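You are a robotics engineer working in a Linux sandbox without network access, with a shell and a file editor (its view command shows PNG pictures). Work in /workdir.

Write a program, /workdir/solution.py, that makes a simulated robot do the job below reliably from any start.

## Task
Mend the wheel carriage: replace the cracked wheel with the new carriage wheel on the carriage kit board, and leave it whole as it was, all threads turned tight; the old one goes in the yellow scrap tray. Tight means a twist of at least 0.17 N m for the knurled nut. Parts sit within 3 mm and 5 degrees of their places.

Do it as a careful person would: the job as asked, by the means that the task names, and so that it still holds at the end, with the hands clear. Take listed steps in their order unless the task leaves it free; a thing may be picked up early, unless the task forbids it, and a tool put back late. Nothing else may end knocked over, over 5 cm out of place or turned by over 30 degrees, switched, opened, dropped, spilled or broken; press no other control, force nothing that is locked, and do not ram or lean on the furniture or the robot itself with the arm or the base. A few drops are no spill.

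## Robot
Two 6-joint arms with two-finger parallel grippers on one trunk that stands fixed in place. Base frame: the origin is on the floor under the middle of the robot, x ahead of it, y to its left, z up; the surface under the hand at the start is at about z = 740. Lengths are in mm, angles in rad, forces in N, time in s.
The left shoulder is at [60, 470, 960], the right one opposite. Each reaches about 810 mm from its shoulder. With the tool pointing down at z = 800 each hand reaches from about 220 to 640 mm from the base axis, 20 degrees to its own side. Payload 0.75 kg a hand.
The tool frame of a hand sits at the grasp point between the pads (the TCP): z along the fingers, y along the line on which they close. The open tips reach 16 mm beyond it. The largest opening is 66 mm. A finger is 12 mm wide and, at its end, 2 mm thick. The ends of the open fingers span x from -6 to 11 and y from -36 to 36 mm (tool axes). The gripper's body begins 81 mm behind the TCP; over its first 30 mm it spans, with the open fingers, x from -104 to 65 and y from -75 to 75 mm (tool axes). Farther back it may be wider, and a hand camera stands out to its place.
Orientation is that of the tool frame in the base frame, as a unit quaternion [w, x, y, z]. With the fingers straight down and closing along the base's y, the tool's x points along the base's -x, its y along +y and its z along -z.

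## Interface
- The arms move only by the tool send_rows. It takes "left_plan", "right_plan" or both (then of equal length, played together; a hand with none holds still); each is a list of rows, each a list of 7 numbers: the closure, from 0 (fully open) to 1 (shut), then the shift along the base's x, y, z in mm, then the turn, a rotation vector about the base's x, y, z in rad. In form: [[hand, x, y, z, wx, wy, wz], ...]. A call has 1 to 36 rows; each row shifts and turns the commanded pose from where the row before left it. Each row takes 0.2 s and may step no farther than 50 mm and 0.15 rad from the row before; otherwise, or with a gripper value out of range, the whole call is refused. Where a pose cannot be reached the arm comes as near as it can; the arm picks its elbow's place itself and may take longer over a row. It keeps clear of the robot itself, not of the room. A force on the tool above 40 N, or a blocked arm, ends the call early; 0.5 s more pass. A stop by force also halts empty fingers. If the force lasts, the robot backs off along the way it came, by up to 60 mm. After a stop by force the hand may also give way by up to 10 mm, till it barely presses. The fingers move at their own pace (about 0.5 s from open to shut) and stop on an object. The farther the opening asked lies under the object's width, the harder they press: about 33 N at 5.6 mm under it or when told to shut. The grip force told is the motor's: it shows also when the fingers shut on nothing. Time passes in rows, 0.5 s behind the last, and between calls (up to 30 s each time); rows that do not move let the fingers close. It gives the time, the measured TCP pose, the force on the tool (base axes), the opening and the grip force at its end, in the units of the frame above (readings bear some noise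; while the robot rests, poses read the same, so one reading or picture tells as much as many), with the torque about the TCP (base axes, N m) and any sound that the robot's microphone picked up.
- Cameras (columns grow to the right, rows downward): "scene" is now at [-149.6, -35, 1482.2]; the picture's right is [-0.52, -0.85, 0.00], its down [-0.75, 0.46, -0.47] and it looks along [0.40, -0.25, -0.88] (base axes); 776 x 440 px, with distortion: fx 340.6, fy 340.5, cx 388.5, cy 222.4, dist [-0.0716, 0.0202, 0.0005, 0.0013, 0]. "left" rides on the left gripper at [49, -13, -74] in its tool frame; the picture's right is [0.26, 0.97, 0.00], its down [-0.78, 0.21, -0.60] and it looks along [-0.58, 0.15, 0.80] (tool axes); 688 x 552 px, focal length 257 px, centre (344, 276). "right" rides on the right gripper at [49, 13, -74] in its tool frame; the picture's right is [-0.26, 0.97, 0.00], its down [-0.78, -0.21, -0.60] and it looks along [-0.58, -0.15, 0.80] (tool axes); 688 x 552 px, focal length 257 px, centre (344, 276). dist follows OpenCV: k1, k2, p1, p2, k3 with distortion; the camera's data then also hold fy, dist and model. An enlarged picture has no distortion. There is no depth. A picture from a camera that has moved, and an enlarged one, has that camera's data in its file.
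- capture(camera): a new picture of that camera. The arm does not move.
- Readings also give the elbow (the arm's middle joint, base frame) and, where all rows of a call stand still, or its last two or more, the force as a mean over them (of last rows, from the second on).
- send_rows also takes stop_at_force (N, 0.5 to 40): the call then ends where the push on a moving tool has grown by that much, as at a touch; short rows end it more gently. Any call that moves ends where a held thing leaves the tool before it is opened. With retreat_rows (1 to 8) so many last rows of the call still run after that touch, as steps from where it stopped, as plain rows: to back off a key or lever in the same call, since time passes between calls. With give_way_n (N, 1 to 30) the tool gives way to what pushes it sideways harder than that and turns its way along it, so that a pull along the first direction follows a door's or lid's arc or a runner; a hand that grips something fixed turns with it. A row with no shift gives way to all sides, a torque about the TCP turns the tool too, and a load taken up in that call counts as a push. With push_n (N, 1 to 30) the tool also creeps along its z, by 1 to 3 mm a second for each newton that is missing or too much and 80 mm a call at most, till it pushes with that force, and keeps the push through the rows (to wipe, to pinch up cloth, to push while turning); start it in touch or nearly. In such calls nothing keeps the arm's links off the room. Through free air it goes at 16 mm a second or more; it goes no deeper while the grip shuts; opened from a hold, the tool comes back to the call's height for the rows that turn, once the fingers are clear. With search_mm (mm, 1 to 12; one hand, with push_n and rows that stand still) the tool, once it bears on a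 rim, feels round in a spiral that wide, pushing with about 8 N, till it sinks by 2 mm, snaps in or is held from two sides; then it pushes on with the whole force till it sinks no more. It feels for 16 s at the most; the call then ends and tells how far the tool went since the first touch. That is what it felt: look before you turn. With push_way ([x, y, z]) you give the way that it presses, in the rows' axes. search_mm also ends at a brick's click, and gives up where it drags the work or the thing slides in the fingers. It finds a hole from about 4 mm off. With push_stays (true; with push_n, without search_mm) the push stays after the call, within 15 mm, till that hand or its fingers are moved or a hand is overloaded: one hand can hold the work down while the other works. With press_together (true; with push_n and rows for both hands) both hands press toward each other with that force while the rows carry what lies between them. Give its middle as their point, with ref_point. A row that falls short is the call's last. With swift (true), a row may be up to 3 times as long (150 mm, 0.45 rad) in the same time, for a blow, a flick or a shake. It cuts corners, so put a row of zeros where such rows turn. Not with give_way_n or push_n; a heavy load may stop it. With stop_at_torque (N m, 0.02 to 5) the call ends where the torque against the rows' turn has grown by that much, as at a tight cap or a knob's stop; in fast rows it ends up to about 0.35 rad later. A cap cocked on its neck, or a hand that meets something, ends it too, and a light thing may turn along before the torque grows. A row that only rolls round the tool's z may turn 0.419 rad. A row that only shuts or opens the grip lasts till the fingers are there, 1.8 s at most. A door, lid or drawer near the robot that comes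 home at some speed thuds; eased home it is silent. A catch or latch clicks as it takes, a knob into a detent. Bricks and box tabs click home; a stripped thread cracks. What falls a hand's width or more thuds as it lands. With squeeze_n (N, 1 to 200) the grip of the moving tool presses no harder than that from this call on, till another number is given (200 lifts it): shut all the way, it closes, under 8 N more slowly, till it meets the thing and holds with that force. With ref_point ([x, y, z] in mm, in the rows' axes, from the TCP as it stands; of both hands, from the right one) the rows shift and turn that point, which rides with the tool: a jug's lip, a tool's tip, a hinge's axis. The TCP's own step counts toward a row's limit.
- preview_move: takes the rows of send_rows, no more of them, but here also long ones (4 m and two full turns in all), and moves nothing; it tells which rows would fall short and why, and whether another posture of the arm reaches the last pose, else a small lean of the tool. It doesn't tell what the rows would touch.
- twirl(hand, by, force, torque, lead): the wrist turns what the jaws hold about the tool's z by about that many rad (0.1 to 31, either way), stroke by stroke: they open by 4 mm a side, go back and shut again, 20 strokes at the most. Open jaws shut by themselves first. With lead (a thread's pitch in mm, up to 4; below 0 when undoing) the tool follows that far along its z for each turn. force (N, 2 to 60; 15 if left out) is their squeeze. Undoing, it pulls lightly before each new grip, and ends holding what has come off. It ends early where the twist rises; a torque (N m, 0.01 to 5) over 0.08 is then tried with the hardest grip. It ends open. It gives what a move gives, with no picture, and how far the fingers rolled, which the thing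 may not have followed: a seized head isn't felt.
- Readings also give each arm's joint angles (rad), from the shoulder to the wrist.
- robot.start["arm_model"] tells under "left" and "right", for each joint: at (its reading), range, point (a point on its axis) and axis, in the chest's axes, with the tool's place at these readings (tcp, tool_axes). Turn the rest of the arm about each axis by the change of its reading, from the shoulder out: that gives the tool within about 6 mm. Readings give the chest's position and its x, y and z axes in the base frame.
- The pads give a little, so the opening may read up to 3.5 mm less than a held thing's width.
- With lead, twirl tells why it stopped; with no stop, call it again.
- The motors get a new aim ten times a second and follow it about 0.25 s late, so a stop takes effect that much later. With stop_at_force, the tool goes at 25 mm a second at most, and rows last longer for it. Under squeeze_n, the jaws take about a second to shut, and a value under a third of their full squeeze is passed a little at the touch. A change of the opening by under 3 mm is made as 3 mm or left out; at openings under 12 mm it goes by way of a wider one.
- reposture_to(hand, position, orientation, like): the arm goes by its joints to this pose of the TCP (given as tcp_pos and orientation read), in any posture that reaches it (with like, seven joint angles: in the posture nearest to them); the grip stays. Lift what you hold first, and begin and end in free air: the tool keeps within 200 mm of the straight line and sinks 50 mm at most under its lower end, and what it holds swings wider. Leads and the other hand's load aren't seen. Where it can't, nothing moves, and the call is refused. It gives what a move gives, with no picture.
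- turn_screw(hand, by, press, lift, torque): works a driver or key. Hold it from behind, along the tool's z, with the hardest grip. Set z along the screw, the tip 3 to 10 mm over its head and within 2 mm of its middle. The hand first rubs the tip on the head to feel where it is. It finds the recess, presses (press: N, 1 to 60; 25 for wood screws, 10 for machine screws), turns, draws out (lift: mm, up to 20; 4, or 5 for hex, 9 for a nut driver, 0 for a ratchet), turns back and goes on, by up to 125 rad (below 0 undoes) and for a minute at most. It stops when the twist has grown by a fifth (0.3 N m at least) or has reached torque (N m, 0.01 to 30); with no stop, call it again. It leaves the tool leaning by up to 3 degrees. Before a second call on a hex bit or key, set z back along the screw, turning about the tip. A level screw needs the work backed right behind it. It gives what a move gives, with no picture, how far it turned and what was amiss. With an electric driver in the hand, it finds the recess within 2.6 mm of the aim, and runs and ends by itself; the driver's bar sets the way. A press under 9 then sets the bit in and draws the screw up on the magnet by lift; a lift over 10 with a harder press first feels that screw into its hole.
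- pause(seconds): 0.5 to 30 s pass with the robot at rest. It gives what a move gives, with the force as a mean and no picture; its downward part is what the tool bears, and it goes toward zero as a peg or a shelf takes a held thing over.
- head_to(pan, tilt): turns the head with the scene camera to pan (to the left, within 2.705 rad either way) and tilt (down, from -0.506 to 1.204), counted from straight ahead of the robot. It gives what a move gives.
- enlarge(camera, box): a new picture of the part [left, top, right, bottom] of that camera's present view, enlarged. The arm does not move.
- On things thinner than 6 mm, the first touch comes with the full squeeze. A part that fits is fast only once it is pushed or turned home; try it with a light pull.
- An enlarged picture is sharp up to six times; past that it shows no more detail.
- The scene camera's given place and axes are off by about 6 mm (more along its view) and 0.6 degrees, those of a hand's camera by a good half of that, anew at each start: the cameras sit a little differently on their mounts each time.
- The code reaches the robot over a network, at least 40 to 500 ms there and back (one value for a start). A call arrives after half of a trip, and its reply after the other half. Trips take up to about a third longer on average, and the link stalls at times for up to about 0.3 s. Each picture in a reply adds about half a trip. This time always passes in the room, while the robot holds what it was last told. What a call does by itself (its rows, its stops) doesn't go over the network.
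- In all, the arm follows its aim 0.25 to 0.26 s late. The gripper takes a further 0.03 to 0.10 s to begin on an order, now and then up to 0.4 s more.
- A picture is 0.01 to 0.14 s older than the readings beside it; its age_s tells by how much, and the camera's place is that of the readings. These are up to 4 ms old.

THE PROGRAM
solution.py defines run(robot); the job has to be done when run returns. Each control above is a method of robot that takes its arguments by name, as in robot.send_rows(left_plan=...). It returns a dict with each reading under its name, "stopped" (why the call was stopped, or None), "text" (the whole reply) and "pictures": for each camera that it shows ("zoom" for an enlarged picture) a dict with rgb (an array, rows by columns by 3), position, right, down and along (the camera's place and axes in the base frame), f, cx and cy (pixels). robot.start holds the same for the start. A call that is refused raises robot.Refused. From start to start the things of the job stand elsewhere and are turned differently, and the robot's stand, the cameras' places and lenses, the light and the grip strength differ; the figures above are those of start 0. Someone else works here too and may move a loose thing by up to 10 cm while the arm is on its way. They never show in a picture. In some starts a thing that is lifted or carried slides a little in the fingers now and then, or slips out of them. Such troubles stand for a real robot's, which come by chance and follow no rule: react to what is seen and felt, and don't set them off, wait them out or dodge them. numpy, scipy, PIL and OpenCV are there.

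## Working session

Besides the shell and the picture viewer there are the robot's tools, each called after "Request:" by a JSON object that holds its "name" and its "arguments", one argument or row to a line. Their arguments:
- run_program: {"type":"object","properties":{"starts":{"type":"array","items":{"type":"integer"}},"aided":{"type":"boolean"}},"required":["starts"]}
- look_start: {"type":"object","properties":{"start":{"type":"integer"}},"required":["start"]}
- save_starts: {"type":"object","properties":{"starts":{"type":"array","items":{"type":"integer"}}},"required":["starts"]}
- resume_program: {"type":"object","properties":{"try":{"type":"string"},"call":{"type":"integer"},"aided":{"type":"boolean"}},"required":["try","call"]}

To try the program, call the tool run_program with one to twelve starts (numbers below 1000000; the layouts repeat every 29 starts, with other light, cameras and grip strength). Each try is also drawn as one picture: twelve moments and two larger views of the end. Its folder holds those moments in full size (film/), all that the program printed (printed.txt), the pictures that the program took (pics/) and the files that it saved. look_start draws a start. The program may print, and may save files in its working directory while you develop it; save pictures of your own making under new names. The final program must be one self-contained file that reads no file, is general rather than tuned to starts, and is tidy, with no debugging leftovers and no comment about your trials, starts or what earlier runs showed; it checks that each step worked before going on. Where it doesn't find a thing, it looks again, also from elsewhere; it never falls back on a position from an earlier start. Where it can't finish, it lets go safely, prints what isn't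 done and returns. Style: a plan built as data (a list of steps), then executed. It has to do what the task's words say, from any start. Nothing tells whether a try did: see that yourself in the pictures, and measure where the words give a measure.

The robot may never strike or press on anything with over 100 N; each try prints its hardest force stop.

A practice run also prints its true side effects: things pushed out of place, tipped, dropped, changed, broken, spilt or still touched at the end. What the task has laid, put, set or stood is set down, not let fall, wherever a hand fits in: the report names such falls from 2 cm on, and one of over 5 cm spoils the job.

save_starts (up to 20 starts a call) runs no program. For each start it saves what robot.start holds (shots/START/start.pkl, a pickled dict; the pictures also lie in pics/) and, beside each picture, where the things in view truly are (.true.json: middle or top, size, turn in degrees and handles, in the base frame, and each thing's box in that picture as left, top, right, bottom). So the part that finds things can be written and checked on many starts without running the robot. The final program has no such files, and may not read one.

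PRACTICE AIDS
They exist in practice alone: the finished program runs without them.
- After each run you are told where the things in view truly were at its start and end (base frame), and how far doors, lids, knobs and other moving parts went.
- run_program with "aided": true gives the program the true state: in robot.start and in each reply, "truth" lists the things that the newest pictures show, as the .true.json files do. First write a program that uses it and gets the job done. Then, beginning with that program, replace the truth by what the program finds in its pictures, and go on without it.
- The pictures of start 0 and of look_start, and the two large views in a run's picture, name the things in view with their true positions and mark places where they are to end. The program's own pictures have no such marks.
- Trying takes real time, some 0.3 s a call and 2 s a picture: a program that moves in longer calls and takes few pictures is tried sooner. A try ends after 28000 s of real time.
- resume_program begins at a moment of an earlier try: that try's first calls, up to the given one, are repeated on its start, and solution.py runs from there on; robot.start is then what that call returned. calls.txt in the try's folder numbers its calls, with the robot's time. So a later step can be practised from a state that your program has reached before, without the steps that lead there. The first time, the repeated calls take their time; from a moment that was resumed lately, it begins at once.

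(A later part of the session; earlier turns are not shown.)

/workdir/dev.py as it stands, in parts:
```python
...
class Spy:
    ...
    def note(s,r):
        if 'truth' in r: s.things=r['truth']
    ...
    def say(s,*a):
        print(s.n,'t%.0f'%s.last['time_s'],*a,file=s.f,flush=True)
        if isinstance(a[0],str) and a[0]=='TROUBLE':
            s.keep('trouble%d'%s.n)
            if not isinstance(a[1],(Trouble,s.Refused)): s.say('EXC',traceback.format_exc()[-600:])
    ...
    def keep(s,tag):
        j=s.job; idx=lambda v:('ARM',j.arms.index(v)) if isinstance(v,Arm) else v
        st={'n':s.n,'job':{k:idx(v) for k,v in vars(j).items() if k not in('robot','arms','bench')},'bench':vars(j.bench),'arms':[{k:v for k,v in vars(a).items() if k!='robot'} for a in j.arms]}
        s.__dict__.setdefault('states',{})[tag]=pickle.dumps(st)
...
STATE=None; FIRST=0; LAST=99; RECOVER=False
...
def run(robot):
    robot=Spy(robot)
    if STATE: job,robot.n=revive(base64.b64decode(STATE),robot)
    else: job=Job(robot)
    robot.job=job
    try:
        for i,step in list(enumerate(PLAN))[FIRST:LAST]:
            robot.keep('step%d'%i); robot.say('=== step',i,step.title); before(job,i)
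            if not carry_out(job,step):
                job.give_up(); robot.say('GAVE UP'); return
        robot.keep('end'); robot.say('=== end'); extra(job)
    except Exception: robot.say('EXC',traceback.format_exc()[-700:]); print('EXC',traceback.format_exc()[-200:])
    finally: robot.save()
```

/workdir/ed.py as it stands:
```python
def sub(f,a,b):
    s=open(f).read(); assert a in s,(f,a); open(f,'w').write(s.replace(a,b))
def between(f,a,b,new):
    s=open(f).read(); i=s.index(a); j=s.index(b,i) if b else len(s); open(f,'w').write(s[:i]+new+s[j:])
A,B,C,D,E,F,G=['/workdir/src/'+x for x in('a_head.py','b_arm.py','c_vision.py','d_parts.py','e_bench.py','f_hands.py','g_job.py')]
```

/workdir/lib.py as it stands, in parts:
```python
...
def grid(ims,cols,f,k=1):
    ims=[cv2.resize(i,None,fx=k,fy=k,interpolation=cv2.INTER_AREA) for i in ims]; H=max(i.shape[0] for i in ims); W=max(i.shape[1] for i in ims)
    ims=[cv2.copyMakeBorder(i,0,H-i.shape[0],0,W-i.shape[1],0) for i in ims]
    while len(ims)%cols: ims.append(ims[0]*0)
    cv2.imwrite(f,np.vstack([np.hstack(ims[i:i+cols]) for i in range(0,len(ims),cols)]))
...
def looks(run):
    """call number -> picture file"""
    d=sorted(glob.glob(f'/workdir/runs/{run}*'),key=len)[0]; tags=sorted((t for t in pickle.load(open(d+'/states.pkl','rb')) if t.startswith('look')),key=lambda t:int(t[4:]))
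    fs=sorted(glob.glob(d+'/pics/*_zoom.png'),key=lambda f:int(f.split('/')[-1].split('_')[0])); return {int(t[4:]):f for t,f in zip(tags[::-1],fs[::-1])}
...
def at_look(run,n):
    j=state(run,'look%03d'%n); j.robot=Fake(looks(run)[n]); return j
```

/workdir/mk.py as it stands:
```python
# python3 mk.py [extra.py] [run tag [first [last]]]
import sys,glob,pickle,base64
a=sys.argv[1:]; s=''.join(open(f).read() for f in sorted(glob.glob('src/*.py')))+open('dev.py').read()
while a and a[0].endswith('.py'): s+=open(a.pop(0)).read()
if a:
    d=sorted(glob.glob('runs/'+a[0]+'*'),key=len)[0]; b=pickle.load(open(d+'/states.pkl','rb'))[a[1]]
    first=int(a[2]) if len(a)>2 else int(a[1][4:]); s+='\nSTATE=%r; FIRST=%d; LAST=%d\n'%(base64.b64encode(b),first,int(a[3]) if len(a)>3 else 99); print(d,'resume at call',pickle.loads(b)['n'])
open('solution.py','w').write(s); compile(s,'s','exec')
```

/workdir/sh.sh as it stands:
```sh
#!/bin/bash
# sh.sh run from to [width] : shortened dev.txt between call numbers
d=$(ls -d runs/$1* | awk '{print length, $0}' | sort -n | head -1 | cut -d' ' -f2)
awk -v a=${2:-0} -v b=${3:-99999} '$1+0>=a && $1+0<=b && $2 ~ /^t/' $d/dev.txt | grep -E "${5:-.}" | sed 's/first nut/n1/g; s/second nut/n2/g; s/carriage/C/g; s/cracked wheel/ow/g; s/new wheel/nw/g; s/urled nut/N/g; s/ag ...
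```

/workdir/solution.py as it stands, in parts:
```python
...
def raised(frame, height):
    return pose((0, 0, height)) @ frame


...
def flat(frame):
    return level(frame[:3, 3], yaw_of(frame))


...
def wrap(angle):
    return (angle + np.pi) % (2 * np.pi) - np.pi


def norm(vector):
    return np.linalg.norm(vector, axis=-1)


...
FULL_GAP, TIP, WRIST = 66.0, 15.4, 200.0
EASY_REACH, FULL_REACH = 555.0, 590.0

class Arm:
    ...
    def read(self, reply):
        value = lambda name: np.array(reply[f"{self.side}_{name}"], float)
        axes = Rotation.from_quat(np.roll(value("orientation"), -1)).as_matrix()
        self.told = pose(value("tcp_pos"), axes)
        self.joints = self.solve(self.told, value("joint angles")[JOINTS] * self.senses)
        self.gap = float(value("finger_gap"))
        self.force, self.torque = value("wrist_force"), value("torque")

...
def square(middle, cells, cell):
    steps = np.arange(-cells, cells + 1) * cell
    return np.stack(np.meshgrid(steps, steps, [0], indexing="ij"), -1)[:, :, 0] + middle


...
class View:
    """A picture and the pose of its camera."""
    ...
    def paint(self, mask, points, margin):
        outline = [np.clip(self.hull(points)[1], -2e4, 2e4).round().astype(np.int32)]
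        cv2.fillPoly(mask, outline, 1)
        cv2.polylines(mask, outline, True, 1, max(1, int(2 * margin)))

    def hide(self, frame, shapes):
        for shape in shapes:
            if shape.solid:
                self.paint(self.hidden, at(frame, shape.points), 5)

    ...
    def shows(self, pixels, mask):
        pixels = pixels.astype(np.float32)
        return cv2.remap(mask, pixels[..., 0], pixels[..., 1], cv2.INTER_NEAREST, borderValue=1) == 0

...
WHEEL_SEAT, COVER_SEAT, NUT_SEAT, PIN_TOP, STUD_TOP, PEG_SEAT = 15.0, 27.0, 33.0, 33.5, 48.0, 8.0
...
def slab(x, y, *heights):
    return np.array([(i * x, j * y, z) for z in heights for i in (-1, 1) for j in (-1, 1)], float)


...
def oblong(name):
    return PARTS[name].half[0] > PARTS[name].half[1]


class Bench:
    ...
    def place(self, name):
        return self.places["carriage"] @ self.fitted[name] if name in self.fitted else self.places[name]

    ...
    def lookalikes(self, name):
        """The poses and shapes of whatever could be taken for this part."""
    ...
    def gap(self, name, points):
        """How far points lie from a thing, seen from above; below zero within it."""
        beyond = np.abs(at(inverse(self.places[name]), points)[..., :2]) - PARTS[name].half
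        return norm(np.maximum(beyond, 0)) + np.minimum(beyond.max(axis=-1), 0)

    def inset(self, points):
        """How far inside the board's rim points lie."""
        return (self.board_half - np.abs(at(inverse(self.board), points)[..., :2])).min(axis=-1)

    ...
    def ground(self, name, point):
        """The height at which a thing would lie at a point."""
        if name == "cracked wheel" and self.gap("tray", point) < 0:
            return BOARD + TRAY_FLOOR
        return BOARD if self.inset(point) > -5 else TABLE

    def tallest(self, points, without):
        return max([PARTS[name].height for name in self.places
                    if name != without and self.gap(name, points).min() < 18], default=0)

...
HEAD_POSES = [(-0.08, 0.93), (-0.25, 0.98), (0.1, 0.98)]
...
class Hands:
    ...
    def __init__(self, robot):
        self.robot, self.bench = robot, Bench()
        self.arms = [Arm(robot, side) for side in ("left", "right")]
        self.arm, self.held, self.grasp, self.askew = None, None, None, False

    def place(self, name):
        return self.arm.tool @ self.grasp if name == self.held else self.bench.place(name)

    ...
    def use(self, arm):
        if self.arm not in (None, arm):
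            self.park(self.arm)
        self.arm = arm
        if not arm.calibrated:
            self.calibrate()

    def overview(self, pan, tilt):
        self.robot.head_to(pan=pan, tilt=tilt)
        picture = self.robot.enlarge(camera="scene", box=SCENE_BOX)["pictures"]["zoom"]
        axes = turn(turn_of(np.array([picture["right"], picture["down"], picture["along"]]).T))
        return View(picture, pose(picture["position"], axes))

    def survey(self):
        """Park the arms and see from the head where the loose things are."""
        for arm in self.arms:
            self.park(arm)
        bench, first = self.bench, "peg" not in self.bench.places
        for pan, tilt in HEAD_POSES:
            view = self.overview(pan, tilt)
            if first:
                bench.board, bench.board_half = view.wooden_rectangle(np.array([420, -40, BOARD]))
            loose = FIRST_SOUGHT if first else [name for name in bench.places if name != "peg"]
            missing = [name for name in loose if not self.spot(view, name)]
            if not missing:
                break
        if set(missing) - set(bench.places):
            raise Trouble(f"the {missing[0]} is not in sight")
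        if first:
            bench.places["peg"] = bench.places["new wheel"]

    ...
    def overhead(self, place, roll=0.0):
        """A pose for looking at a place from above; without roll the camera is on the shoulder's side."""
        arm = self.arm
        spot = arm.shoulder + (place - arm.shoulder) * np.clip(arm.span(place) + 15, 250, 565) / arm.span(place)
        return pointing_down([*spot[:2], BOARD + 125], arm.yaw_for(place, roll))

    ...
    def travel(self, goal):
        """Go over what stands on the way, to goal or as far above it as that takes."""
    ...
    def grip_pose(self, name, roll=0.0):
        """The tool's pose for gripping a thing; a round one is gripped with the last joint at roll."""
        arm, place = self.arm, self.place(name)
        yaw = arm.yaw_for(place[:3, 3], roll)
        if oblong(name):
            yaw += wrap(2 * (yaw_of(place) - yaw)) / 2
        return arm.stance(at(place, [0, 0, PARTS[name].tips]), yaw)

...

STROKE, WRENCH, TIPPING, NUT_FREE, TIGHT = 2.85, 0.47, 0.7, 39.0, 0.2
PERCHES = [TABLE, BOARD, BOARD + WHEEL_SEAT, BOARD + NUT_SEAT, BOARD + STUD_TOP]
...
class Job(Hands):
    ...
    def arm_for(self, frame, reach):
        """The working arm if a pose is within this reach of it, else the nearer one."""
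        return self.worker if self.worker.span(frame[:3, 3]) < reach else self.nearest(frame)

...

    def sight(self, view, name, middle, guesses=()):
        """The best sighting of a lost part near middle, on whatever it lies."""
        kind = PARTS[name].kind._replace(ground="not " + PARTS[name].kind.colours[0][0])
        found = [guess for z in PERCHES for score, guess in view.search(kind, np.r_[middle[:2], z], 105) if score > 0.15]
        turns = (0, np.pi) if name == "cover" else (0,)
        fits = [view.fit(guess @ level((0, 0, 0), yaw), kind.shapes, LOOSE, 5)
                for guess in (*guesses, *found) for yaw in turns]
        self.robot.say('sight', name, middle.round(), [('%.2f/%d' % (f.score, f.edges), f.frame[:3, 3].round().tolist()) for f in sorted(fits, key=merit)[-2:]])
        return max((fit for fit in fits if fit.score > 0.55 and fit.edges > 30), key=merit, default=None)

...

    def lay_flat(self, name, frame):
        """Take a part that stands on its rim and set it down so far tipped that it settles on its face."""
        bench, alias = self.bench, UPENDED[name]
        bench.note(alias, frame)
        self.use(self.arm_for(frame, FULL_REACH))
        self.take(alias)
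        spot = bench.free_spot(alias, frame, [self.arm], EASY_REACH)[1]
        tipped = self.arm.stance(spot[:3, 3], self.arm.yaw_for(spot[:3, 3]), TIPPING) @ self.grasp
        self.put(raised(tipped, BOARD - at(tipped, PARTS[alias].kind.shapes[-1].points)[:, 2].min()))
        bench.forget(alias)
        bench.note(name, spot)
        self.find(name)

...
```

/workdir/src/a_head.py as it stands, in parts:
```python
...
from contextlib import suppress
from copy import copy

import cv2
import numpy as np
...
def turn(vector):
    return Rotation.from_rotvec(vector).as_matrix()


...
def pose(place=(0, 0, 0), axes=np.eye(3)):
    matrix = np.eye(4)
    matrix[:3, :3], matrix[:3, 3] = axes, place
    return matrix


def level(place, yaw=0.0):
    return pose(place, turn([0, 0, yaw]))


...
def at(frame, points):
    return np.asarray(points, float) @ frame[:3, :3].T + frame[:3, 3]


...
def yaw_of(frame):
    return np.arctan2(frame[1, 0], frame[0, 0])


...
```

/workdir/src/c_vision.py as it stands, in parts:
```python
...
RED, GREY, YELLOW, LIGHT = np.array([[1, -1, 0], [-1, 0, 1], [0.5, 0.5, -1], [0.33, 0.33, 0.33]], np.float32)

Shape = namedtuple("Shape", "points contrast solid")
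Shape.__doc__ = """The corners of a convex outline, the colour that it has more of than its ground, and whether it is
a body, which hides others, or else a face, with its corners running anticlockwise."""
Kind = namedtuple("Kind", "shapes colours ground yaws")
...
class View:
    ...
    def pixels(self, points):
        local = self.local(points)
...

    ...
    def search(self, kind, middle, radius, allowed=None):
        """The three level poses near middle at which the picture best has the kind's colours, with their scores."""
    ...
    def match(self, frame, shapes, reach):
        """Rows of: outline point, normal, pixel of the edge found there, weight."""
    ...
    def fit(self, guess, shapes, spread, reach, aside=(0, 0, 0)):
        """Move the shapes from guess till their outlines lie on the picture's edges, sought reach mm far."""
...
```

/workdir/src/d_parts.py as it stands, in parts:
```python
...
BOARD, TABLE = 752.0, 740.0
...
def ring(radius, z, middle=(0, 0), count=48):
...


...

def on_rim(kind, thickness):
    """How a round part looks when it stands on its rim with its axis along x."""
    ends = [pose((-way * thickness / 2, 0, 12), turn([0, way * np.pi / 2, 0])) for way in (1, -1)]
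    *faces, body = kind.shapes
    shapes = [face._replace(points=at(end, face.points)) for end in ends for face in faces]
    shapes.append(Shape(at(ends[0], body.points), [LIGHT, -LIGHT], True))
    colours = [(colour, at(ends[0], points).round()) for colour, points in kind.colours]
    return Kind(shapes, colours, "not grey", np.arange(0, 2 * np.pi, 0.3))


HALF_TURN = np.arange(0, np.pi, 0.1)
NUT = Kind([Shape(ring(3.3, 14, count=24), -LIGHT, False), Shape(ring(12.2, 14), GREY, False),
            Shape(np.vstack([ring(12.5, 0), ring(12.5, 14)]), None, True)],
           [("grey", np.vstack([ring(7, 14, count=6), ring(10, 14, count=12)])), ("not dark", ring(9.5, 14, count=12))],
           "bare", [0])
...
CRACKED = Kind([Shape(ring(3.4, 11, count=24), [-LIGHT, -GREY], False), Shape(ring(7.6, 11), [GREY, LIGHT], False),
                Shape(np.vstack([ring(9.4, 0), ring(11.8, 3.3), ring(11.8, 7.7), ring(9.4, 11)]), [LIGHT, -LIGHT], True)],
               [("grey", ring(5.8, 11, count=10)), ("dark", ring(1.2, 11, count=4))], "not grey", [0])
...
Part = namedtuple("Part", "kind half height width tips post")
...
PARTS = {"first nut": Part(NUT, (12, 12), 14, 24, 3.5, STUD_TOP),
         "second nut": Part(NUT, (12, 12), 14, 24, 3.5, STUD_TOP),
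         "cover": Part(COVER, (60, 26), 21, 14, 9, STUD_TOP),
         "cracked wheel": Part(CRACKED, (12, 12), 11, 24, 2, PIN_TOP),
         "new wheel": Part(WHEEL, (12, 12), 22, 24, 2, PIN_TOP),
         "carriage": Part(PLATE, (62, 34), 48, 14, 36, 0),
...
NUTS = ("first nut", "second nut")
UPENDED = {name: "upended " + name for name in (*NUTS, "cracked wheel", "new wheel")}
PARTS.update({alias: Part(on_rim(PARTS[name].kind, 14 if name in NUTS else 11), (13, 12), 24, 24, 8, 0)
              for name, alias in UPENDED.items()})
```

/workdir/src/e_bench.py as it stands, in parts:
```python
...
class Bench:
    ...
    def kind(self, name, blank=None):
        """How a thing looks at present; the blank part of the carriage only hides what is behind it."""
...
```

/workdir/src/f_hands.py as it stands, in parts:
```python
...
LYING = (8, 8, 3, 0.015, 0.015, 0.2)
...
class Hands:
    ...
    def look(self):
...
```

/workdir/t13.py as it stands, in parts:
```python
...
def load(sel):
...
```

View /workdir/v/a.png

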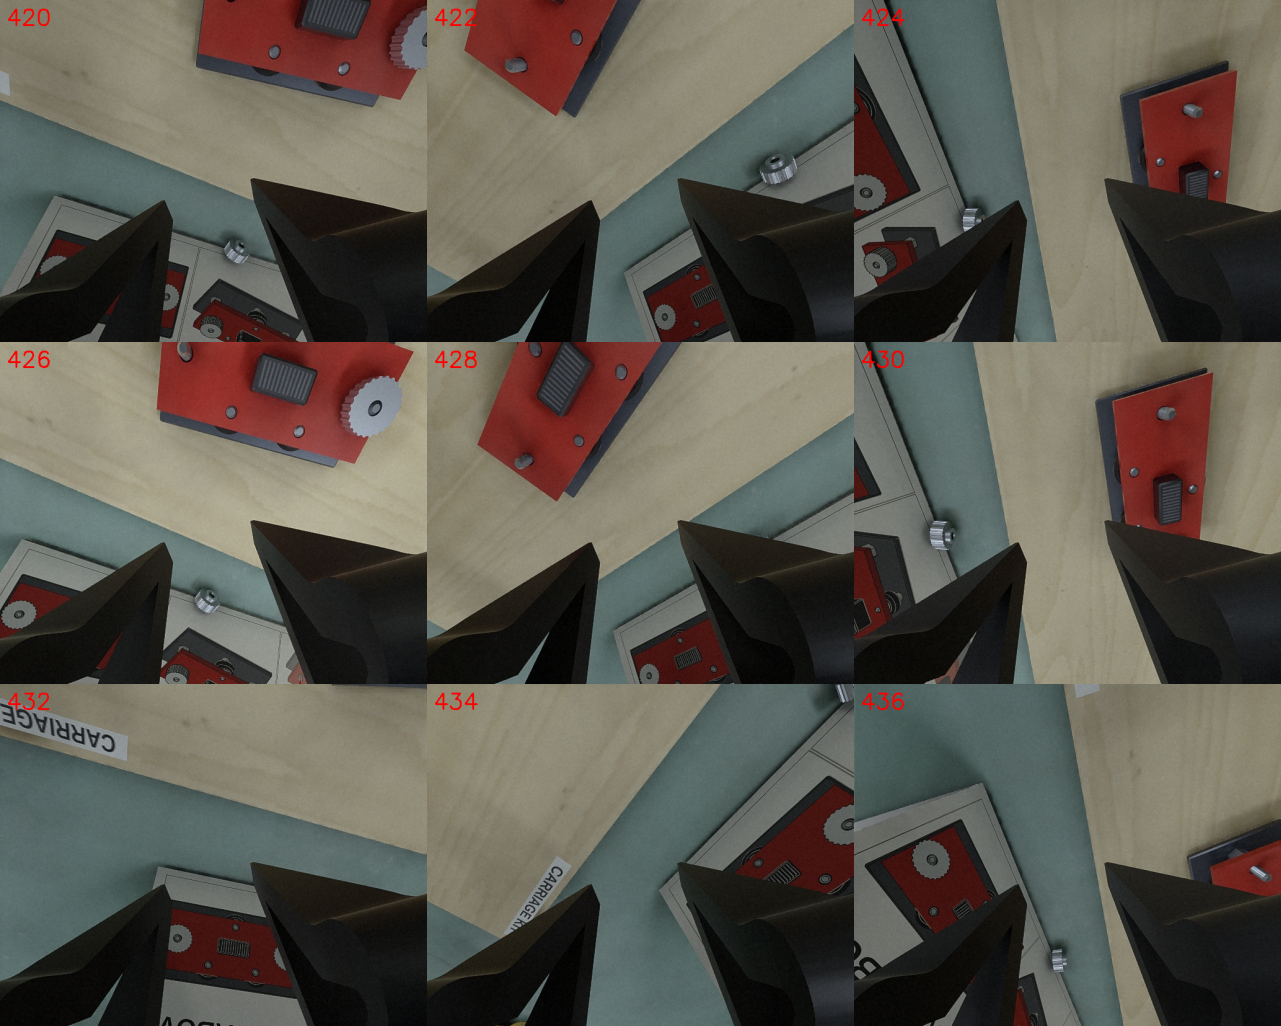

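```bash
cd /workdir && python3 mv.py 028 | grep -E "start12"; python3 - <<'E'
import pickle,numpy as np
log=pickle.load(open('runs/028_start12/log.pkl','rb')); last=None
for e in log:
    if 150<=e['n']<=262:
        x=[([int(v) for v in t['centre']],t['tilt']) for t in e.get('truth',[]) if 'centre' in t and 'nut' in t['name']] if e['call']=='enlarge' else None
        if x is not None and x!=last: print(e['n'],'   nuts',x); last=x
        if 232<=e['n']<=250 and 'right_tcp_pos' in e: print(e['n'],e['call'],e['time_s'],np.round(e['right_tcp_pos']),e['right_finger_gap'],e['right_wrist_force'],[l for l in e['text'].split('\n') if 'sound' in l or 'hear' in l])
E
```

```text
028_start12 242 t448 knurled nut [602 -59 752] 90 from [[353, -116, 759], [441, -206, 759]] hand [ 363 -196  807]
028_start12 298 t533 knurled nut [306 -47 759] 0 from [[441, -206, 759], [602, -59, 752]] hand [ 354 -122  795]
155    nuts [([353, -116, 759], 0), ([438, -142, 796], 0)]
162    nuts [([353, -116, 759], 0), ([438, -142, 797], 0)]
170    nuts [([353, -116, 759], 0), ([438, -142, 806], 1)]
172    nuts [([353, -116, 759], 0), ([437, -143, 811], 1)]
175    nuts [([353, -116, 759], 0), ([438, -209, 816], 0)]
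181    nuts [([353, -116, 759], 0), ([441, -206, 759], 0)]
232 send_rows 433.7 [ 361. -198.  798.] 35.5 [-1.5, -1.2, -1.3] []
233 send_rows 435.4 [ 364. -195.  801.] 35.5 [2.4, 3.0, -0.6] []
234 send_rows 437.1 [ 364. -197.  801.] 35.5 [0.3, 0.6, -1.4] []
236 send_rows 439.6 [ 363. -196.  779.] 35.5 [-0.7, -0.3, 0.2] []
237 send_rows 441.3 [ 364. -196.  779.] 35.5 [-0.5, -1.3, 0.2] []
239 send_rows 443.4 [ 365. -196.  778.] 35.5 [1.9, 1.5, -0.6] []
240 send_rows 444.5 [ 364. -196.  778.] 22.5 [1.8, 3.0, 2.0] []
241 send_rows 448.3 [ 364. -197.  808.] 22.5 [1.1, 1.3, -1.0] []
242    nuts [([353, -116, 759], 0), ([602, -59, 752], 90)]
243 send_rows 450.5 [ 363. -198.  826.] 22.5 [1.0, 1.3, 0.1] []
244 send_rows 454.8 [ 407. -104.  824.] 22.5 [-4.0, -3.9, -0.8] []
246 send_rows 457.1 [ 412. -102.  827.] 22.5 [1.8, 1.8, 0.9] []
247 send_rows 458.8 [ 409. -105.  805.] 22.5 [-1.0, 0.3, -1.3] []
248 send_rows 460.5 [ 410. -105.  805.] 22.5 [2.5, 0.6, -0.6] []
249 send_rows 462.3 [ 410. -104.  806.] 22.5 [-2.7, -2.6, -0.2] []
```

```bash
cd /workdir && cat > t28.py <<'E'
from lib import *
ims=[]
for n in (420,422,426,430,436):
    j=at_look('032_start12',n); v=j.look(); k=PARTS['upended second nut'].kind
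    fits=[v.fit(level((602+dx,-59+dy,TABLE),y),k.shapes,LYING,5) for y in np.arange(0,3.1,0.4) for dx in(-4,4) for dy in(-4,4)]
    f=max(fits,key=merit); s=v.search(k,np.array([602,-59,TABLE]),25)[0]
    up=max([v.fit(level((602+dx,-59+dy,TABLE)),NUT.shapes,LYING,5) for dx in(-4,4) for dy in(-4,4)],key=merit)
    print(n,'%.2f/%d'%(f.score,f.edges),f.frame[:3,3],round(np.degrees(yaw_of(f.frame))),'search %.2f'%s[0],s[1][:3,3],round(np.degrees(yaw_of(s[1]))),'upright %.2f/%d'%(up.score,up.edges))
    c=v.pixels(np.array([602,-59,752.])).astype(int); big=np.clip(v.image[...,::-1],0,255).astype(np.uint8)
    a=cv2.resize(big[c[1]-45:c[1]+45,c[0]-45:c[0]+45],None,fx=3,fy=3,interpolation=cv2.INTER_CUBIC)
    m=v.match(f.frame,k.shapes,3); uv=v.pixels(at(f.frame,m[:,:3])); r=((uv-m[:,5:7])*m[:,3:5]).sum(1)
    for u,e,w in zip(uv,r,m[:,7]): cv2.circle(a,tuple(np.round((u-c+45.5)*3).astype(int)),1,(0,255,0) if abs(e)<1.5 and w>.2 else (255,0,255),-1)
    ims.append(a)
L=looks('028_start12'); a,b=[cv2.GaussianBlur(cv2.imread(L[n]).astype(np.float32),(0,0),1.2) for n in(min(L),422)]
d=np.abs(a-b).max(axis=2); print(a.shape,np.percentile(d,[50,90,95]))
grid(ims,5,'v/a.png'); grid([b.astype(np.uint8),cv2.cvtColor(np.clip(d*5,0,255).astype(np.uint8),cv2.COLOR_GRAY2BGR)],2,'v/b.png',0.9)
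grid([cv2.imread('v/a.png'),cv2.imread('v/b.png')],1,'v/a.png')
E
python3 t28.py
```

```text
420 0.54/33 [605.01 -64.62 739.71] 163 search 0.49 [602. -62. 740.] -16 upright 0.38/13
422 0.60/53 [604.19 -61.19 740.15] -6 search 0.45 [599. -62. 740.] -16 upright 0.35/17
426 0.45/29 [602.15 -61.62 739.53] -2 search 0.46 [602. -62. 740.] -16 upright 0.29/10
430 0.41/30 [606.79 -61.09 740.32] -6 search 0.51 [602. -62. 740.] 0 upright 0.40/17
436 0.47/29 [604.63 -59.44 740.03] 68 search 0.53 [596. -62. 740.] 0 upright 0.37/11
(443, 776, 3) [ 0.54  2.6  17.04]
```

View /workdir/v/a.png

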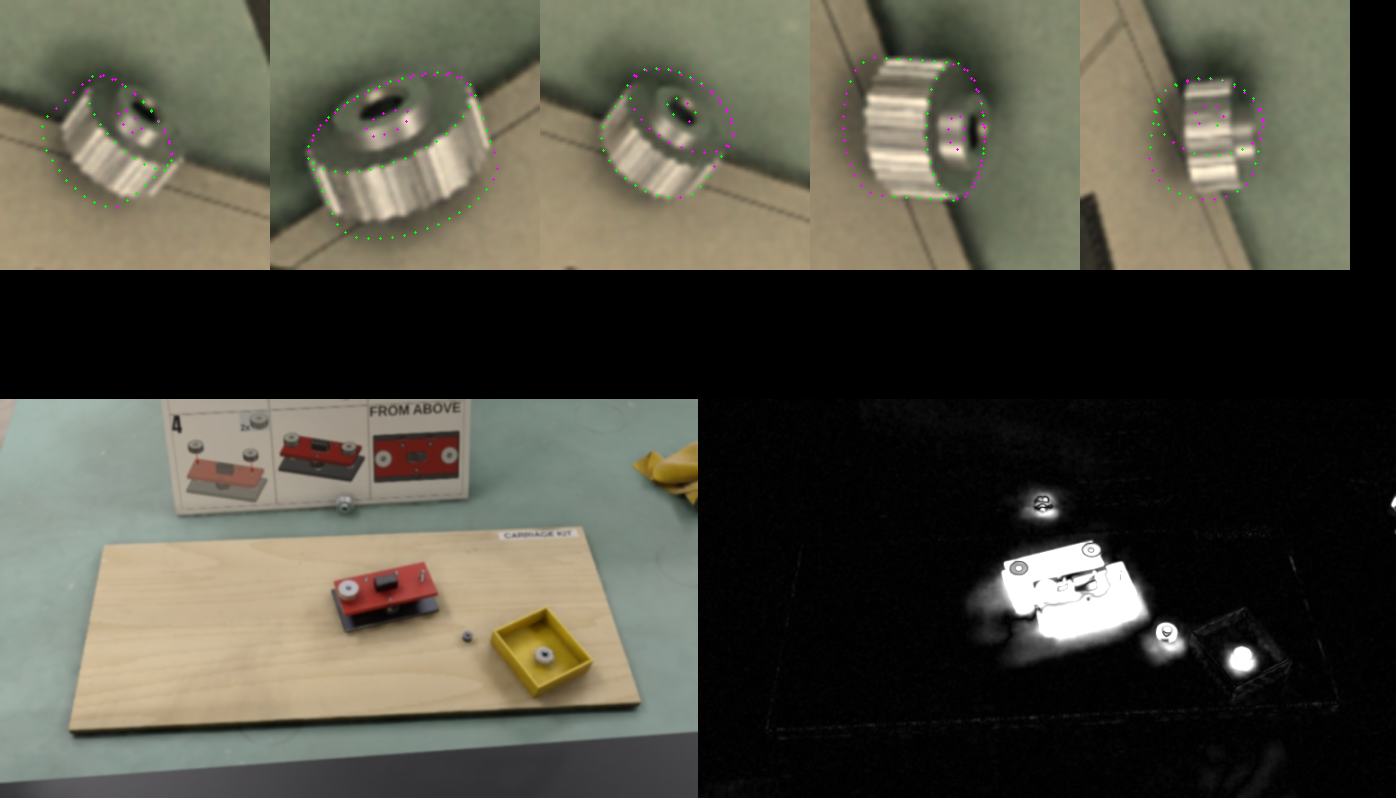

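```bash
cd /workdir && python3 - <<'E'
from ed import *
between(D,"def on_rim(kind, thickness):","HALF_TURN =",'''def on_rim(kind, thickness, underside=None, body=None):
    """How a round part looks when it stands on its rim with its underside toward x."""
    ends = [pose((way * thickness / 2, 0, 12), turn([0, -way * np.pi / 2, 0])) for way in (1, -1)]
    *top, whole = kind.shapes
    shapes = [Shape(at(end, face.points), EITHER if np.ptp(face.points[:, 0]) > 8 else face.contrast, False)
              for end, faces in zip(ends, (top, underside or top)) for face in faces]
    shapes.append(Shape(at(ends[0], whole.points if body is None else body), EITHER, True))
    colours = [(colour, at(ends[0], points).round()) for colour, points in kind.colours]
    return Kind(shapes, colours, "not grey", np.arange(0, 2 * np.pi, 0.3))


''')
sub(C,"\nShape = namedtuple","EITHER = [LIGHT, -LIGHT]\n\nShape = namedtuple")
sub(D,"ring(9.4, 11)]), [LIGHT, -LIGHT], True)","ring(9.4, 11)]), EITHER, True)")
between(D,"PARTS.update(",None,'''UPENDED_NUT = on_rim(NUT, 14, [NUT.shapes[0], Shape(ring(5.2, 14), EITHER, False), Shape(ring(12.2, 10), EITHER, False)],
                     np.vstack([ring(12.2, 4), ring(12.2, 14)]))
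PARTS.update({alias: Part(UPENDED_NUT if name in NUTS else on_rim(PARTS[name].kind, 11), (13, 12), 24, 24, 8, 0)
              for name, alias in UPENDED.items()})
''')
E
sed -i 's/np.arange(0,3.1,0.4)/np.arange(0,6.2,0.4)/; s/^    f=max(fits,key=merit);/    f=max(fits,key=merit); o=max([x for x in fits if np.cos(yaw_of(x.frame)-yaw_of(f.frame))<-.5],key=merit); print("other %.2f\/%d"%(o.score,o.edges),end=" ");/; /^L=looks/,$d' t28.py; echo "grid(ims,5,'v/a.png')" >> t28.py; python3 t28.py
```

```text
other 0.54/34 420 0.61/41 [600.89 -63.36 740.01] 163 search 0.45 [599. -62. 740.] -171 upright 0.38/13
other 0.66/56 422 0.71/72 [599.43 -60.99 741.27] 175 search 0.42 [599. -62. 740.] 172 upright 0.35/17
other 0.65/39 426 0.66/47 [601.55 -62.08 740.17] 175 search 0.44 [602. -65. 740.] -171 upright 0.29/10
other 0.65/44 430 0.65/52 [603.55 -60.48 739.77] 173 search 0.48 [602. -62. 740.] 172 upright 0.40/17
other 0.75/36 436 0.71/40 [600.71 -60.02 740.74] 169 search 0.50 [596. -62. 740.] 172 upright 0.37/11
```

View /workdir/v/a.png

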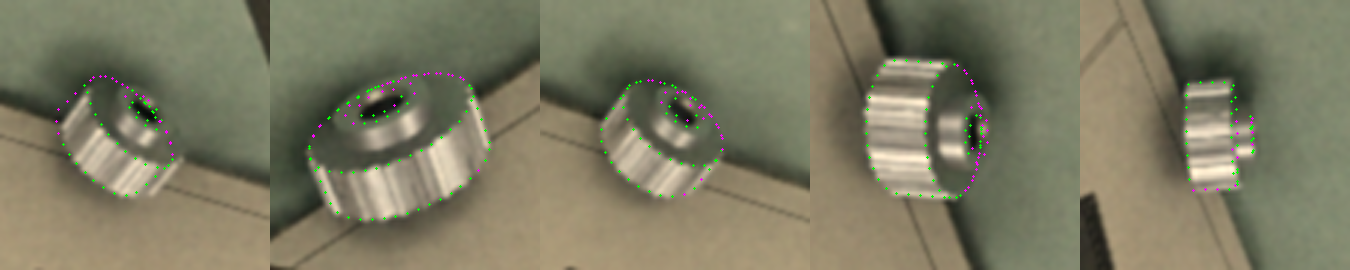

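```bash
cd /workdir && python3 - <<'E'
from ed import *
between(G,"    def sight(self, view, name, middle","    def lay_flat(",'''    def suspect_places(self):
        """A test for places where the head's picture has changed since the start, or that it cannot see into."""
        bench, view = self.bench, self.overview(*HEAD_POSES[0])
        mask = (cv2.blur(np.abs(view.image - self.first_image).max(axis=2), (7, 7)) > 22).astype(np.uint8)
        for name in ("carriage", "tray", "peg"):
            view.paint(mask, at(bench.places[name], slab(*PARTS[name].half, 0, PARTS[name].height)), 1)
        unchanged = 1 - cv2.dilate(mask, np.ones((29, 29)))
        return lambda points: view.shows(view.pixels(points), unchanged) & (bench.inset(points) > -100)

    def sightings(self, view, name, middle, allowed, guesses):
        """Sightings of a lost part near middle, on whatever it may lie."""
        bench, kind = self.bench, PARTS[name].kind
        kind = kind._replace(ground="not " + kind.colours[0][0])
        found = [guess for z in PERCHES for score, guess in view.search(kind, np.r_[middle[:2], z], 105, allowed)
                 if score > 0.15]
        fits = [view.fit(guess @ level((0, 0, 0), yaw), kind.shapes, LYING, 5)
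                for guess in (*guesses, *found) for yaw in (0, np.pi)[:1 + oblong(name)]]
        fits = [fit for fit in fits if fit.edges > 30 and bench.bears(name, fit.frame[:3, 3])]
        self.robot.say('sight', name, middle.round(), [('%.2f/%d' % (f.score, f.edges), f.frame[:3, 3].round().tolist()) for f in sorted(fits, key=merit)[-2:]])
        return fits

    def hunt(self, name, last):
        """Look for a part with the hands' cameras: where the head saw it, where it was, then wherever it could be."""
        bench, allowed = self.bench, self.suspect_places()
        grid = square(bench.board[:3, 3], 90, 5.0)
        count, patches = cv2.connectedComponents(allowed(grid).astype(np.uint8))
        spots = [grid[patches == patch].mean(axis=0) for patch in range(1, count)]
        spots = [self.place(name)[:3, 3], last[:3, 3], *sorted(spots, key=lambda spot: norm(spot - last[:3, 3]))]
        seat = bench.places["carriage"] @ pose(bench.seats[name])
        guesses = {name: [seat, raised(seat, NUT_FREE - NUT_SEAT), flat(last)], UPENDED.get(name): []}
        for index, spot in enumerate(spots):
            if not allowed(spot[None, None]) or any(norm((spot - seen)[:2]) < 30 for seen in spots[:index]):
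                continue
            self.use(self.arm_for(pose(spot), FULL_REACH + 100))
            found = []
            for roll in (1.0, 0.0, -1.0):
                self.travel(self.overhead(spot, roll))
                view = self.look()
                for frame, shapes in bench.lookalikes(name):
                    view.hide(frame, shapes)
                found += [(fit.score, lie, fit.frame) for lie in guesses if lie
                          for fit in self.sightings(view, lie, spot, allowed, guesses[lie])]
                score, lie, frame = max(found, key=lambda entry: entry[0], default=(0, None, None))
                if score > 0.85:
                    break
            if score > 0.6:
                return bench.note(name, frame) if lie == name else self.lay_flat(name, frame)

''')
sub(E,'''    def tallest(self''','''    def bears(self, name, point):
        """Whether there is something for a thing to lie on at a point."""
        return abs(point[2] - self.ground(name, point)) < 7 or self.gap("carriage", point) < 5

    def tallest(self''')
sub(F,'''            view = self.overview(pan, tilt)
            if first:
''','''            view = self.overview(pan, tilt)
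            if self.first_image is None:
                self.first_image = view.image
            if first:
''')
sub(F,"self.arm, self.held, self.grasp, self.askew = None, None, None, False","self.arm, self.held, self.grasp, self.askew, self.first_image = None, None, None, False, None")
sub(F,'''        if oblong(name):
            yaw += wrap(2 * (yaw_of(place) - yaw)) / 2
''','''        if name in UPENDED.values():
            yaw += np.clip(wrap(yaw_of(place) - yaw), -STROKE, STROKE)
        elif oblong(name):
            yaw += wrap(2 * (yaw_of(place) - yaw)) / 2
''')
sub(G,"STROKE, WRENCH, TIPPING, NUT_FREE, TIGHT = 2.85, 0.47, 0.7, 39.0, 0.2","WRENCH, TIPPING, NUT_FREE, TIGHT = 0.47, 0.72, 39.0, 0.2")
sub(B,"EASY_REACH, FULL_REACH = 555.0, 590.0","EASY_REACH, FULL_REACH, STROKE = 555.0, 590.0, 2.85")
# dev: keep the big first image out of the states; mk.py embeds it from the run's pictures
sub('/workdir/dev.py',"if k not in('robot','arms','bench')","if k not in('robot','arms','bench','first_image')")
sub('/workdir/dev.py',"    robot.job=job\n","    robot.job=job\n    if STATE: job.first_image=View(dict(rgb=cv2.imdecode(np.frombuffer(base64.b64decode(IMAGE),np.uint8),1)[...,::-1],f=1,cx=0,cy=0),None).image\n")
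sub('/workdir/mk.py',"open('solution.py','w')","""    import re; s0=re.search(r'start\\d+',d).group(0); src=[f for x in sorted(glob.glob('runs/*_'+s0)) if x<=d and open(x+'/dev.txt').readline().startswith('0 ') for f in sorted(glob.glob(x+'/pics/*_zoom.png'),key=lambda f:int(f.split('/')[-1].split('_')[0]))[:1]][-1]
    s+='IMAGE=%r\\n'%base64.b64encode(open(src,'rb').read()); print(src)
open('solution.py','w')""")
E
cat >> dev.py <<'E'
E
python3 mk.py 028_start12 trouble418 11 12
```

```text
runs/028_start12 resume at call 418
runs/028_start12/pics/005_zoom.png
```

Request:
{"name": "resume_program", "arguments": {
  "try": "028_start12",
  "call": 418,
  "aided": true
}}

```text
start 12: the program ran to its end; ended at 1014 s after 135 calls; force stops 0; side effects: none; picture: runs/033_start12/film.png
truly, at the start (base frame, mm): carriage plate middle [462.0, -64.0, 776.0], turned -76.0 degrees; carriage wheel middle [362.0, -192.0, 766.0], turned -91.0 degrees; carriage cover middle [462.0, -64.0, 789.0], turned -76.0 degrees; knurled nut middle [450.0, -18.0, 792.0], turned -76.0 degrees; knurled nut middle [473.0, -111.0, 792.0], turned -76.0 degrees; cracked wheel middle [443.0, -69.0, 772.0], turned -76.0 degrees; yellow scrap tray top [328.0, -274.0, 756.0], turned 23.0 degrees; scrap tray middle [328.0, -274.0, 765.0], turned 23.0 degrees; carriage kit board middle [406.0, -53.0, 752.0], turned -91.0 degrees; leaflet middle [706.0, -29.0, 873.0], turned -90.0 degrees; microfibre cloth middle [605.0, -609.0, 762.0], its own corners [[598.0, -583.0, 741.0], [566.0, -686.0, 741.0], [697.0, -632.0, 741.0], [665.0, -502.0, 741.0]], 21% lying open
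truly, at the end (base frame, mm): carriage plate middle [424.0, -90.0, 776.0], turned -82.0 degrees; carriage wheel middle [405.0, -92.0, 772.0], turned -164.0 degrees; carriage cover middle [424.0, -90.0, 789.0], turned -82.0 degrees; knurled nut middle [418.0, -42.0, 792.0], turned -4.0 degrees; knurled nut middle [602.0, -59.0, 752.0], turned 83.0 degrees; cracked wheel middle [323.0, -277.0, 761.0], turned -89.0 degrees; yellow scrap tray top [328.0, -273.0, 756.0], turned 23.0 degrees; scrap tray middle [328.0, -273.0, 765.0], turned 23.0 degrees
Trying to put the second nut back: the second nut is not where it was
Trying to put the second nut back: the fingers did not close on the upended second nut
Trying to put the second nut back: the fingers did not close on the upended second nut
Trying to put the second nut back: the fingers did not close on the upended second nut
Trying to put the second nut back: the fingers did not close on the second nut
Trying to put the second nut back: the fingers did not close on the upended second nut
```

```bash
cd /workdir && ./sh.sh 033_start12 425 452 190 | grep -v spot; ./sh.sh 033_start12 452 600 120 "pinch"
```

```text
428 sight n2 [415. -141. 752.] []
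428 sight upended n2 [415. -141. 752.] [('0.59/56', [424.0, -104.0, 767.0]), ('0.55/75', [416.0, -102.0, 801.0])]
430 sight n2 [415. -141. 752.] []
430 sight upended n2 [415. -141. 752.] [('0.57/36', [434.0, -84.0, 752.0]), ('0.46/50', [417.0, -110.0, 800.0])]
432 sight n2 [415. -141. 752.] []
432 sight upended n2 [415. -141. 752.] [('0.62/50', [429.0, -100.0, 786.0]), ('0.59/54', [425.0, -101.0, 785.0])]
434 pick upended n2 0.45 [0.45 0.43 0.41 0.42 0.27 0.19 0.39 0.12 0.26 0.19 0.4 0.11 0.24 0.22 0.44 0.12 0.58 0.43 0.48 0.46 0.51 0.21 0.37 0.13 0.45 0.2 0.41 0.16 0.55 0.24 0.46 0.19] 55 [4
434 roll 0.0
437 see upended n2 0.41/61 [-0.51 0.33 0.4] [0. -0.1 -3.]
439 see upended n2 0.42/67 [-12.08 1.65 -5.16] [-0.1 0.4 10.2]
441 pinch upended n2 27.4 [-0.18 0. 24.78]
442 TROUBLE the fingers did not close on the upended n2
451 sight n2 [415. -142. 752.] []
451 sight upended n2 [415. -142. 752.] [('0.50/59', [417.0, -97.0, 785.0]), ('0.65/52', [441.0, -89.0, 740.0])]
468 pinch upended n2 27.2 [-0.95 0. 23.98]
501 pinch upended n2 0.0 [-7.07 0. 29.82]
526 pinch n2 19.6 [0.24 0. 16.88]
549 pinch upended n2 13.3 [-0.5 0. 25.37]
```

```bash
cd /workdir && python3 - <<'E'
from ed import *
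between(G,"    def sightings(self, view","    def lay_flat(",'''    def sightings(self, view, name, middle, allowed, guesses=()):
        """The score, name and pose of whatever looks like a lost part near middle, on whatever it may lie."""
        bench, kind = self.bench, PARTS[name].kind
        kind = kind._replace(ground="not " + kind.colours[0][0])
        found = [guess for z in PERCHES for score, guess in view.search(kind, np.r_[middle[:2], z], 105, allowed)
                 if score > 0.15]
        fits = [view.fit(guess @ level((0, 0, 0), yaw), kind.shapes, LYING, 5)
                for guess in (*guesses, *found) for yaw in (0, np.pi)[:1 + oblong(name)]]
        fits = [fit for fit in fits if fit.edges > 30 and bench.bears(name, fit.frame[:3, 3])]
        self.robot.say('sight', name, middle.round(), [('%.2f/%d' % (f.score, f.edges), f.frame[:3, 3].round().tolist()) for f in sorted(fits, key=lambda f: f.score)[-2:]])
        return [(fit.score, name, fit.frame) for fit in fits]

    def hunt(self, name, last):
        """Look for a part with the hands' cameras: where the head saw it, where it was, then wherever it could be."""
        bench, allowed = self.bench, self.suspect_places()
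        grid = square(bench.board[:3, 3], 90, 5.0)
        count, patches = cv2.connectedComponents(allowed(grid).astype(np.uint8))
        spots = [grid[patches == patch].mean(axis=0) for patch in range(1, count)]
        spots = [spot for spot in (self.place(name)[:3, 3], last[:3, 3]) if allowed(spot[None, None])] + spots
        spots = [spot for i, spot in enumerate(spots) if all(norm((spot - other)[:2]) > 30 for other in spots[:i])]
        seat = bench.places["carriage"] @ pose(bench.seats[name])
        best = (0.58, None, None)
        for spot, roll in product(spots, (0.0, 1.0, -1.0)):
            self.use(self.arm_for(pose(spot), FULL_REACH + 100))
            self.travel(self.overhead(spot, roll))
            view = self.look()
            for frame, shapes in bench.lookalikes(name):
                view.hide(frame, shapes)
            found = self.sightings(view, name, spot, allowed, [seat, raised(seat, NUT_FREE - NUT_SEAT), flat(last)])
            if name in UPENDED:
                view.hide(bench.places["carriage"], bench.kind("carriage").shapes)
                found += self.sightings(view, UPENDED[name], spot, allowed)
            best = max([best, *found], key=lambda sighting: sighting[0])
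            if best[0] > 0.8:
                break
        if best[1] == name:
            bench.note(name, best[2])
        elif best[1]:
            self.lay_flat(name, best[2])

''')
sub(A,"from copy import copy\n","from copy import copy\nfrom itertools import product\n")
E
python3 mk.py 028_start12 trouble418 11 12
```

```text
runs/028_start12 resume at call 418
runs/028_start12/pics/005_zoom.png
```

Request:
{"name": "resume_program", "arguments": {
  "try": "028_start12",
  "call": 418,
  "aided": true
}}

```text
start 12: the program ran to its end; ended at 898 s after 74 calls; force stops 0; side effects: none; picture: runs/034_start12/film.png
truly, at the start (base frame, mm): carriage plate middle [462.0, -64.0, 776.0], turned -76.0 degrees; carriage wheel middle [362.0, -192.0, 766.0], turned -91.0 degrees; carriage cover middle [462.0, -64.0, 789.0], turned -76.0 degrees; knurled nut middle [450.0, -18.0, 792.0], turned -76.0 degrees; knurled nut middle [473.0, -111.0, 792.0], turned -76.0 degrees; cracked wheel middle [443.0, -69.0, 772.0], turned -76.0 degrees; yellow scrap tray top [328.0, -274.0, 756.0], turned 23.0 degrees; scrap tray middle [328.0, -274.0, 765.0], turned 23.0 degrees; carriage kit board middle [406.0, -53.0, 752.0], turned -91.0 degrees; leaflet middle [706.0, -29.0, 873.0], turned -90.0 degrees; microfibre cloth middle [605.0, -609.0, 762.0], its own corners [[598.0, -583.0, 741.0], [566.0, -686.0, 741.0], [697.0, -632.0, 741.0], [665.0, -502.0, 741.0]], 21% lying open
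truly, at the end (base frame, mm): carriage plate middle [425.0, -97.0, 776.0], turned -79.0 degrees; carriage wheel middle [407.0, -100.0, 773.0], turned -159.0 degrees; carriage cover middle [425.0, -96.0, 789.0], turned -79.0 degrees; knurled nut middle [416.0, -49.0, 792.0], turned -1.0 degrees; knurled nut middle [602.0, -59.0, 752.0], turned 83.0 degrees; cracked wheel middle [323.0, -277.0, 761.0], turned -89.0 degrees; yellow scrap tray top [328.0, -273.0, 756.0], turned 23.0 degrees; scrap tray middle [328.0, -273.0, 765.0], turned 23.0 degrees
Trying to put the second nut back: the second nut is not where it was
Trying to put the second nut back: the second nut is not where it was
Trying to put the second nut back: the second nut is not where it was
Trying to put the second nut back: the second nut is not where it was
Trying to put the second nut back: the second nut is not where it was
Trying to put the second nut back: the second nut is not where it was
```

```bash
cd /workdir && ./sh.sh 034_start12 420 436 190 | grep -v "spot [tC]"
```

```text
420 pick n2 0.56 [0. 0.34 0.3 0. 0.34 0.32] 18 [521.77 -279.76 751.53] moved [22. -10.85 -1.49] yaw -0.1
420 TROUBLE the n2 is not where it was
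424 spot n2 [('0.60', [500.0, -267.0]), ('0.50', [500.0, -350.0]), ('0.47', [500.0, -294.0])]
428 sight n2 [415. -141. 752.] []
428 sight upended n2 [415. -141. 752.] []
430 sight n2 [415. -141. 752.] []
430 sight upended n2 [415. -141. 752.] []
432 sight n2 [415. -141. 752.] []
432 sight upended n2 [415. -141. 752.] []
434 pick n2 0.56 [0.03 0.34 0.29 0.03 0.36 0.31] 19 [521.63 -279.8 751.43] moved [21.86 -10.89 -1.58] yaw 0.2
434 TROUBLE the n2 is not where it was
```

```bash
cd /workdir && python3 - <<'E'
from ed import *
sub(G,'''        count, patches = cv2.connectedComponents(allowed(grid).astype(np.uint8))
        spots = [grid[patches == patch].mean(axis=0) for patch in range(1, count)]
        spots = [spot for spot in (self.place(name)[:3, 3], last[:3, 3]) if allowed(spot[None, None])] + spots
        spots = [spot for i, spot in enumerate(spots) if all(norm((spot - other)[:2]) > 30 for other in spots[:i])]
''','''        points = grid[allowed(grid)]
        tiles = (points[:, :2] // 130) @ [1, 100]
        spots = [spot for spot in (self.place(name)[:3, 3], last[:3, 3]) if allowed(spot[None, None])]
        for spot in sorted((points[tiles == tile].mean(axis=0) for tile in set(tiles)), key=lambda at: norm(at - last[:3, 3])):
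            spots += [spot] * all(norm((spot - other)[:2]) > 50 for other in spots)
''')
E
python3 mk.py 028_start12 trouble418 11 12
```

```text
runs/028_start12 resume at call 418
runs/028_start12/pics/005_zoom.png
```

Request:
{"name": "resume_program", "arguments": {
  "try": "028_start12",
  "call": 418,
  "aided": true
}}

```text
start 12: the program ran to its end; ended at 1051 s after 138 calls; force stops 0; side effects: none; picture: runs/035_start12/film.png
truly, at the start (base frame, mm): carriage plate middle [462.0, -64.0, 776.0], turned -76.0 degrees; carriage wheel middle [362.0, -192.0, 766.0], turned -91.0 degrees; carriage cover middle [462.0, -64.0, 789.0], turned -76.0 degrees; knurled nut middle [450.0, -18.0, 792.0], turned -76.0 degrees; knurled nut middle [473.0, -111.0, 792.0], turned -76.0 degrees; cracked wheel middle [443.0, -69.0, 772.0], turned -76.0 degrees; yellow scrap tray top [328.0, -274.0, 756.0], turned 23.0 degrees; scrap tray middle [328.0, -274.0, 765.0], turned 23.0 degrees; carriage kit board middle [406.0, -53.0, 752.0], turned -91.0 degrees; leaflet middle [706.0, -29.0, 873.0], turned -90.0 degrees; microfibre cloth middle [605.0, -609.0, 762.0], its own corners [[598.0, -583.0, 741.0], [566.0, -686.0, 741.0], [697.0, -632.0, 741.0], [665.0, -502.0, 741.0]], 21% lying open
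truly, at the end (base frame, mm): carriage plate middle [389.0, -107.0, 776.0], turned -109.0 degrees; carriage wheel middle [371.0, -101.0, 773.0], turned 171.0 degrees; carriage cover middle [389.0, -107.0, 789.0], turned -109.0 degrees; knurled nut middle [404.0, -61.0, 792.0], turned -31.0 degrees; knurled nut middle [486.0, -194.0, 764.0], turned 120.0 degrees; cracked wheel middle [323.0, -277.0, 761.0], turned -89.0 degrees; yellow scrap tray top [328.0, -273.0, 756.0], turned 23.0 degrees; scrap tray middle [328.0, -273.0, 765.0], turned 23.0 degrees
Trying to put the second nut back: the second nut is not where it was
Trying to put the second nut back: the second nut is not where it was
Trying to put the second nut back: row 1 steps farther than a row can; nothing moved
Trying to put the second nut back: row 1 steps farther than a row can; nothing moved
Trying to put the second nut back: row 1 steps farther than a row can; nothing moved
Trying to put the second nut back: row 1 steps farther than a row can; nothing moved
```

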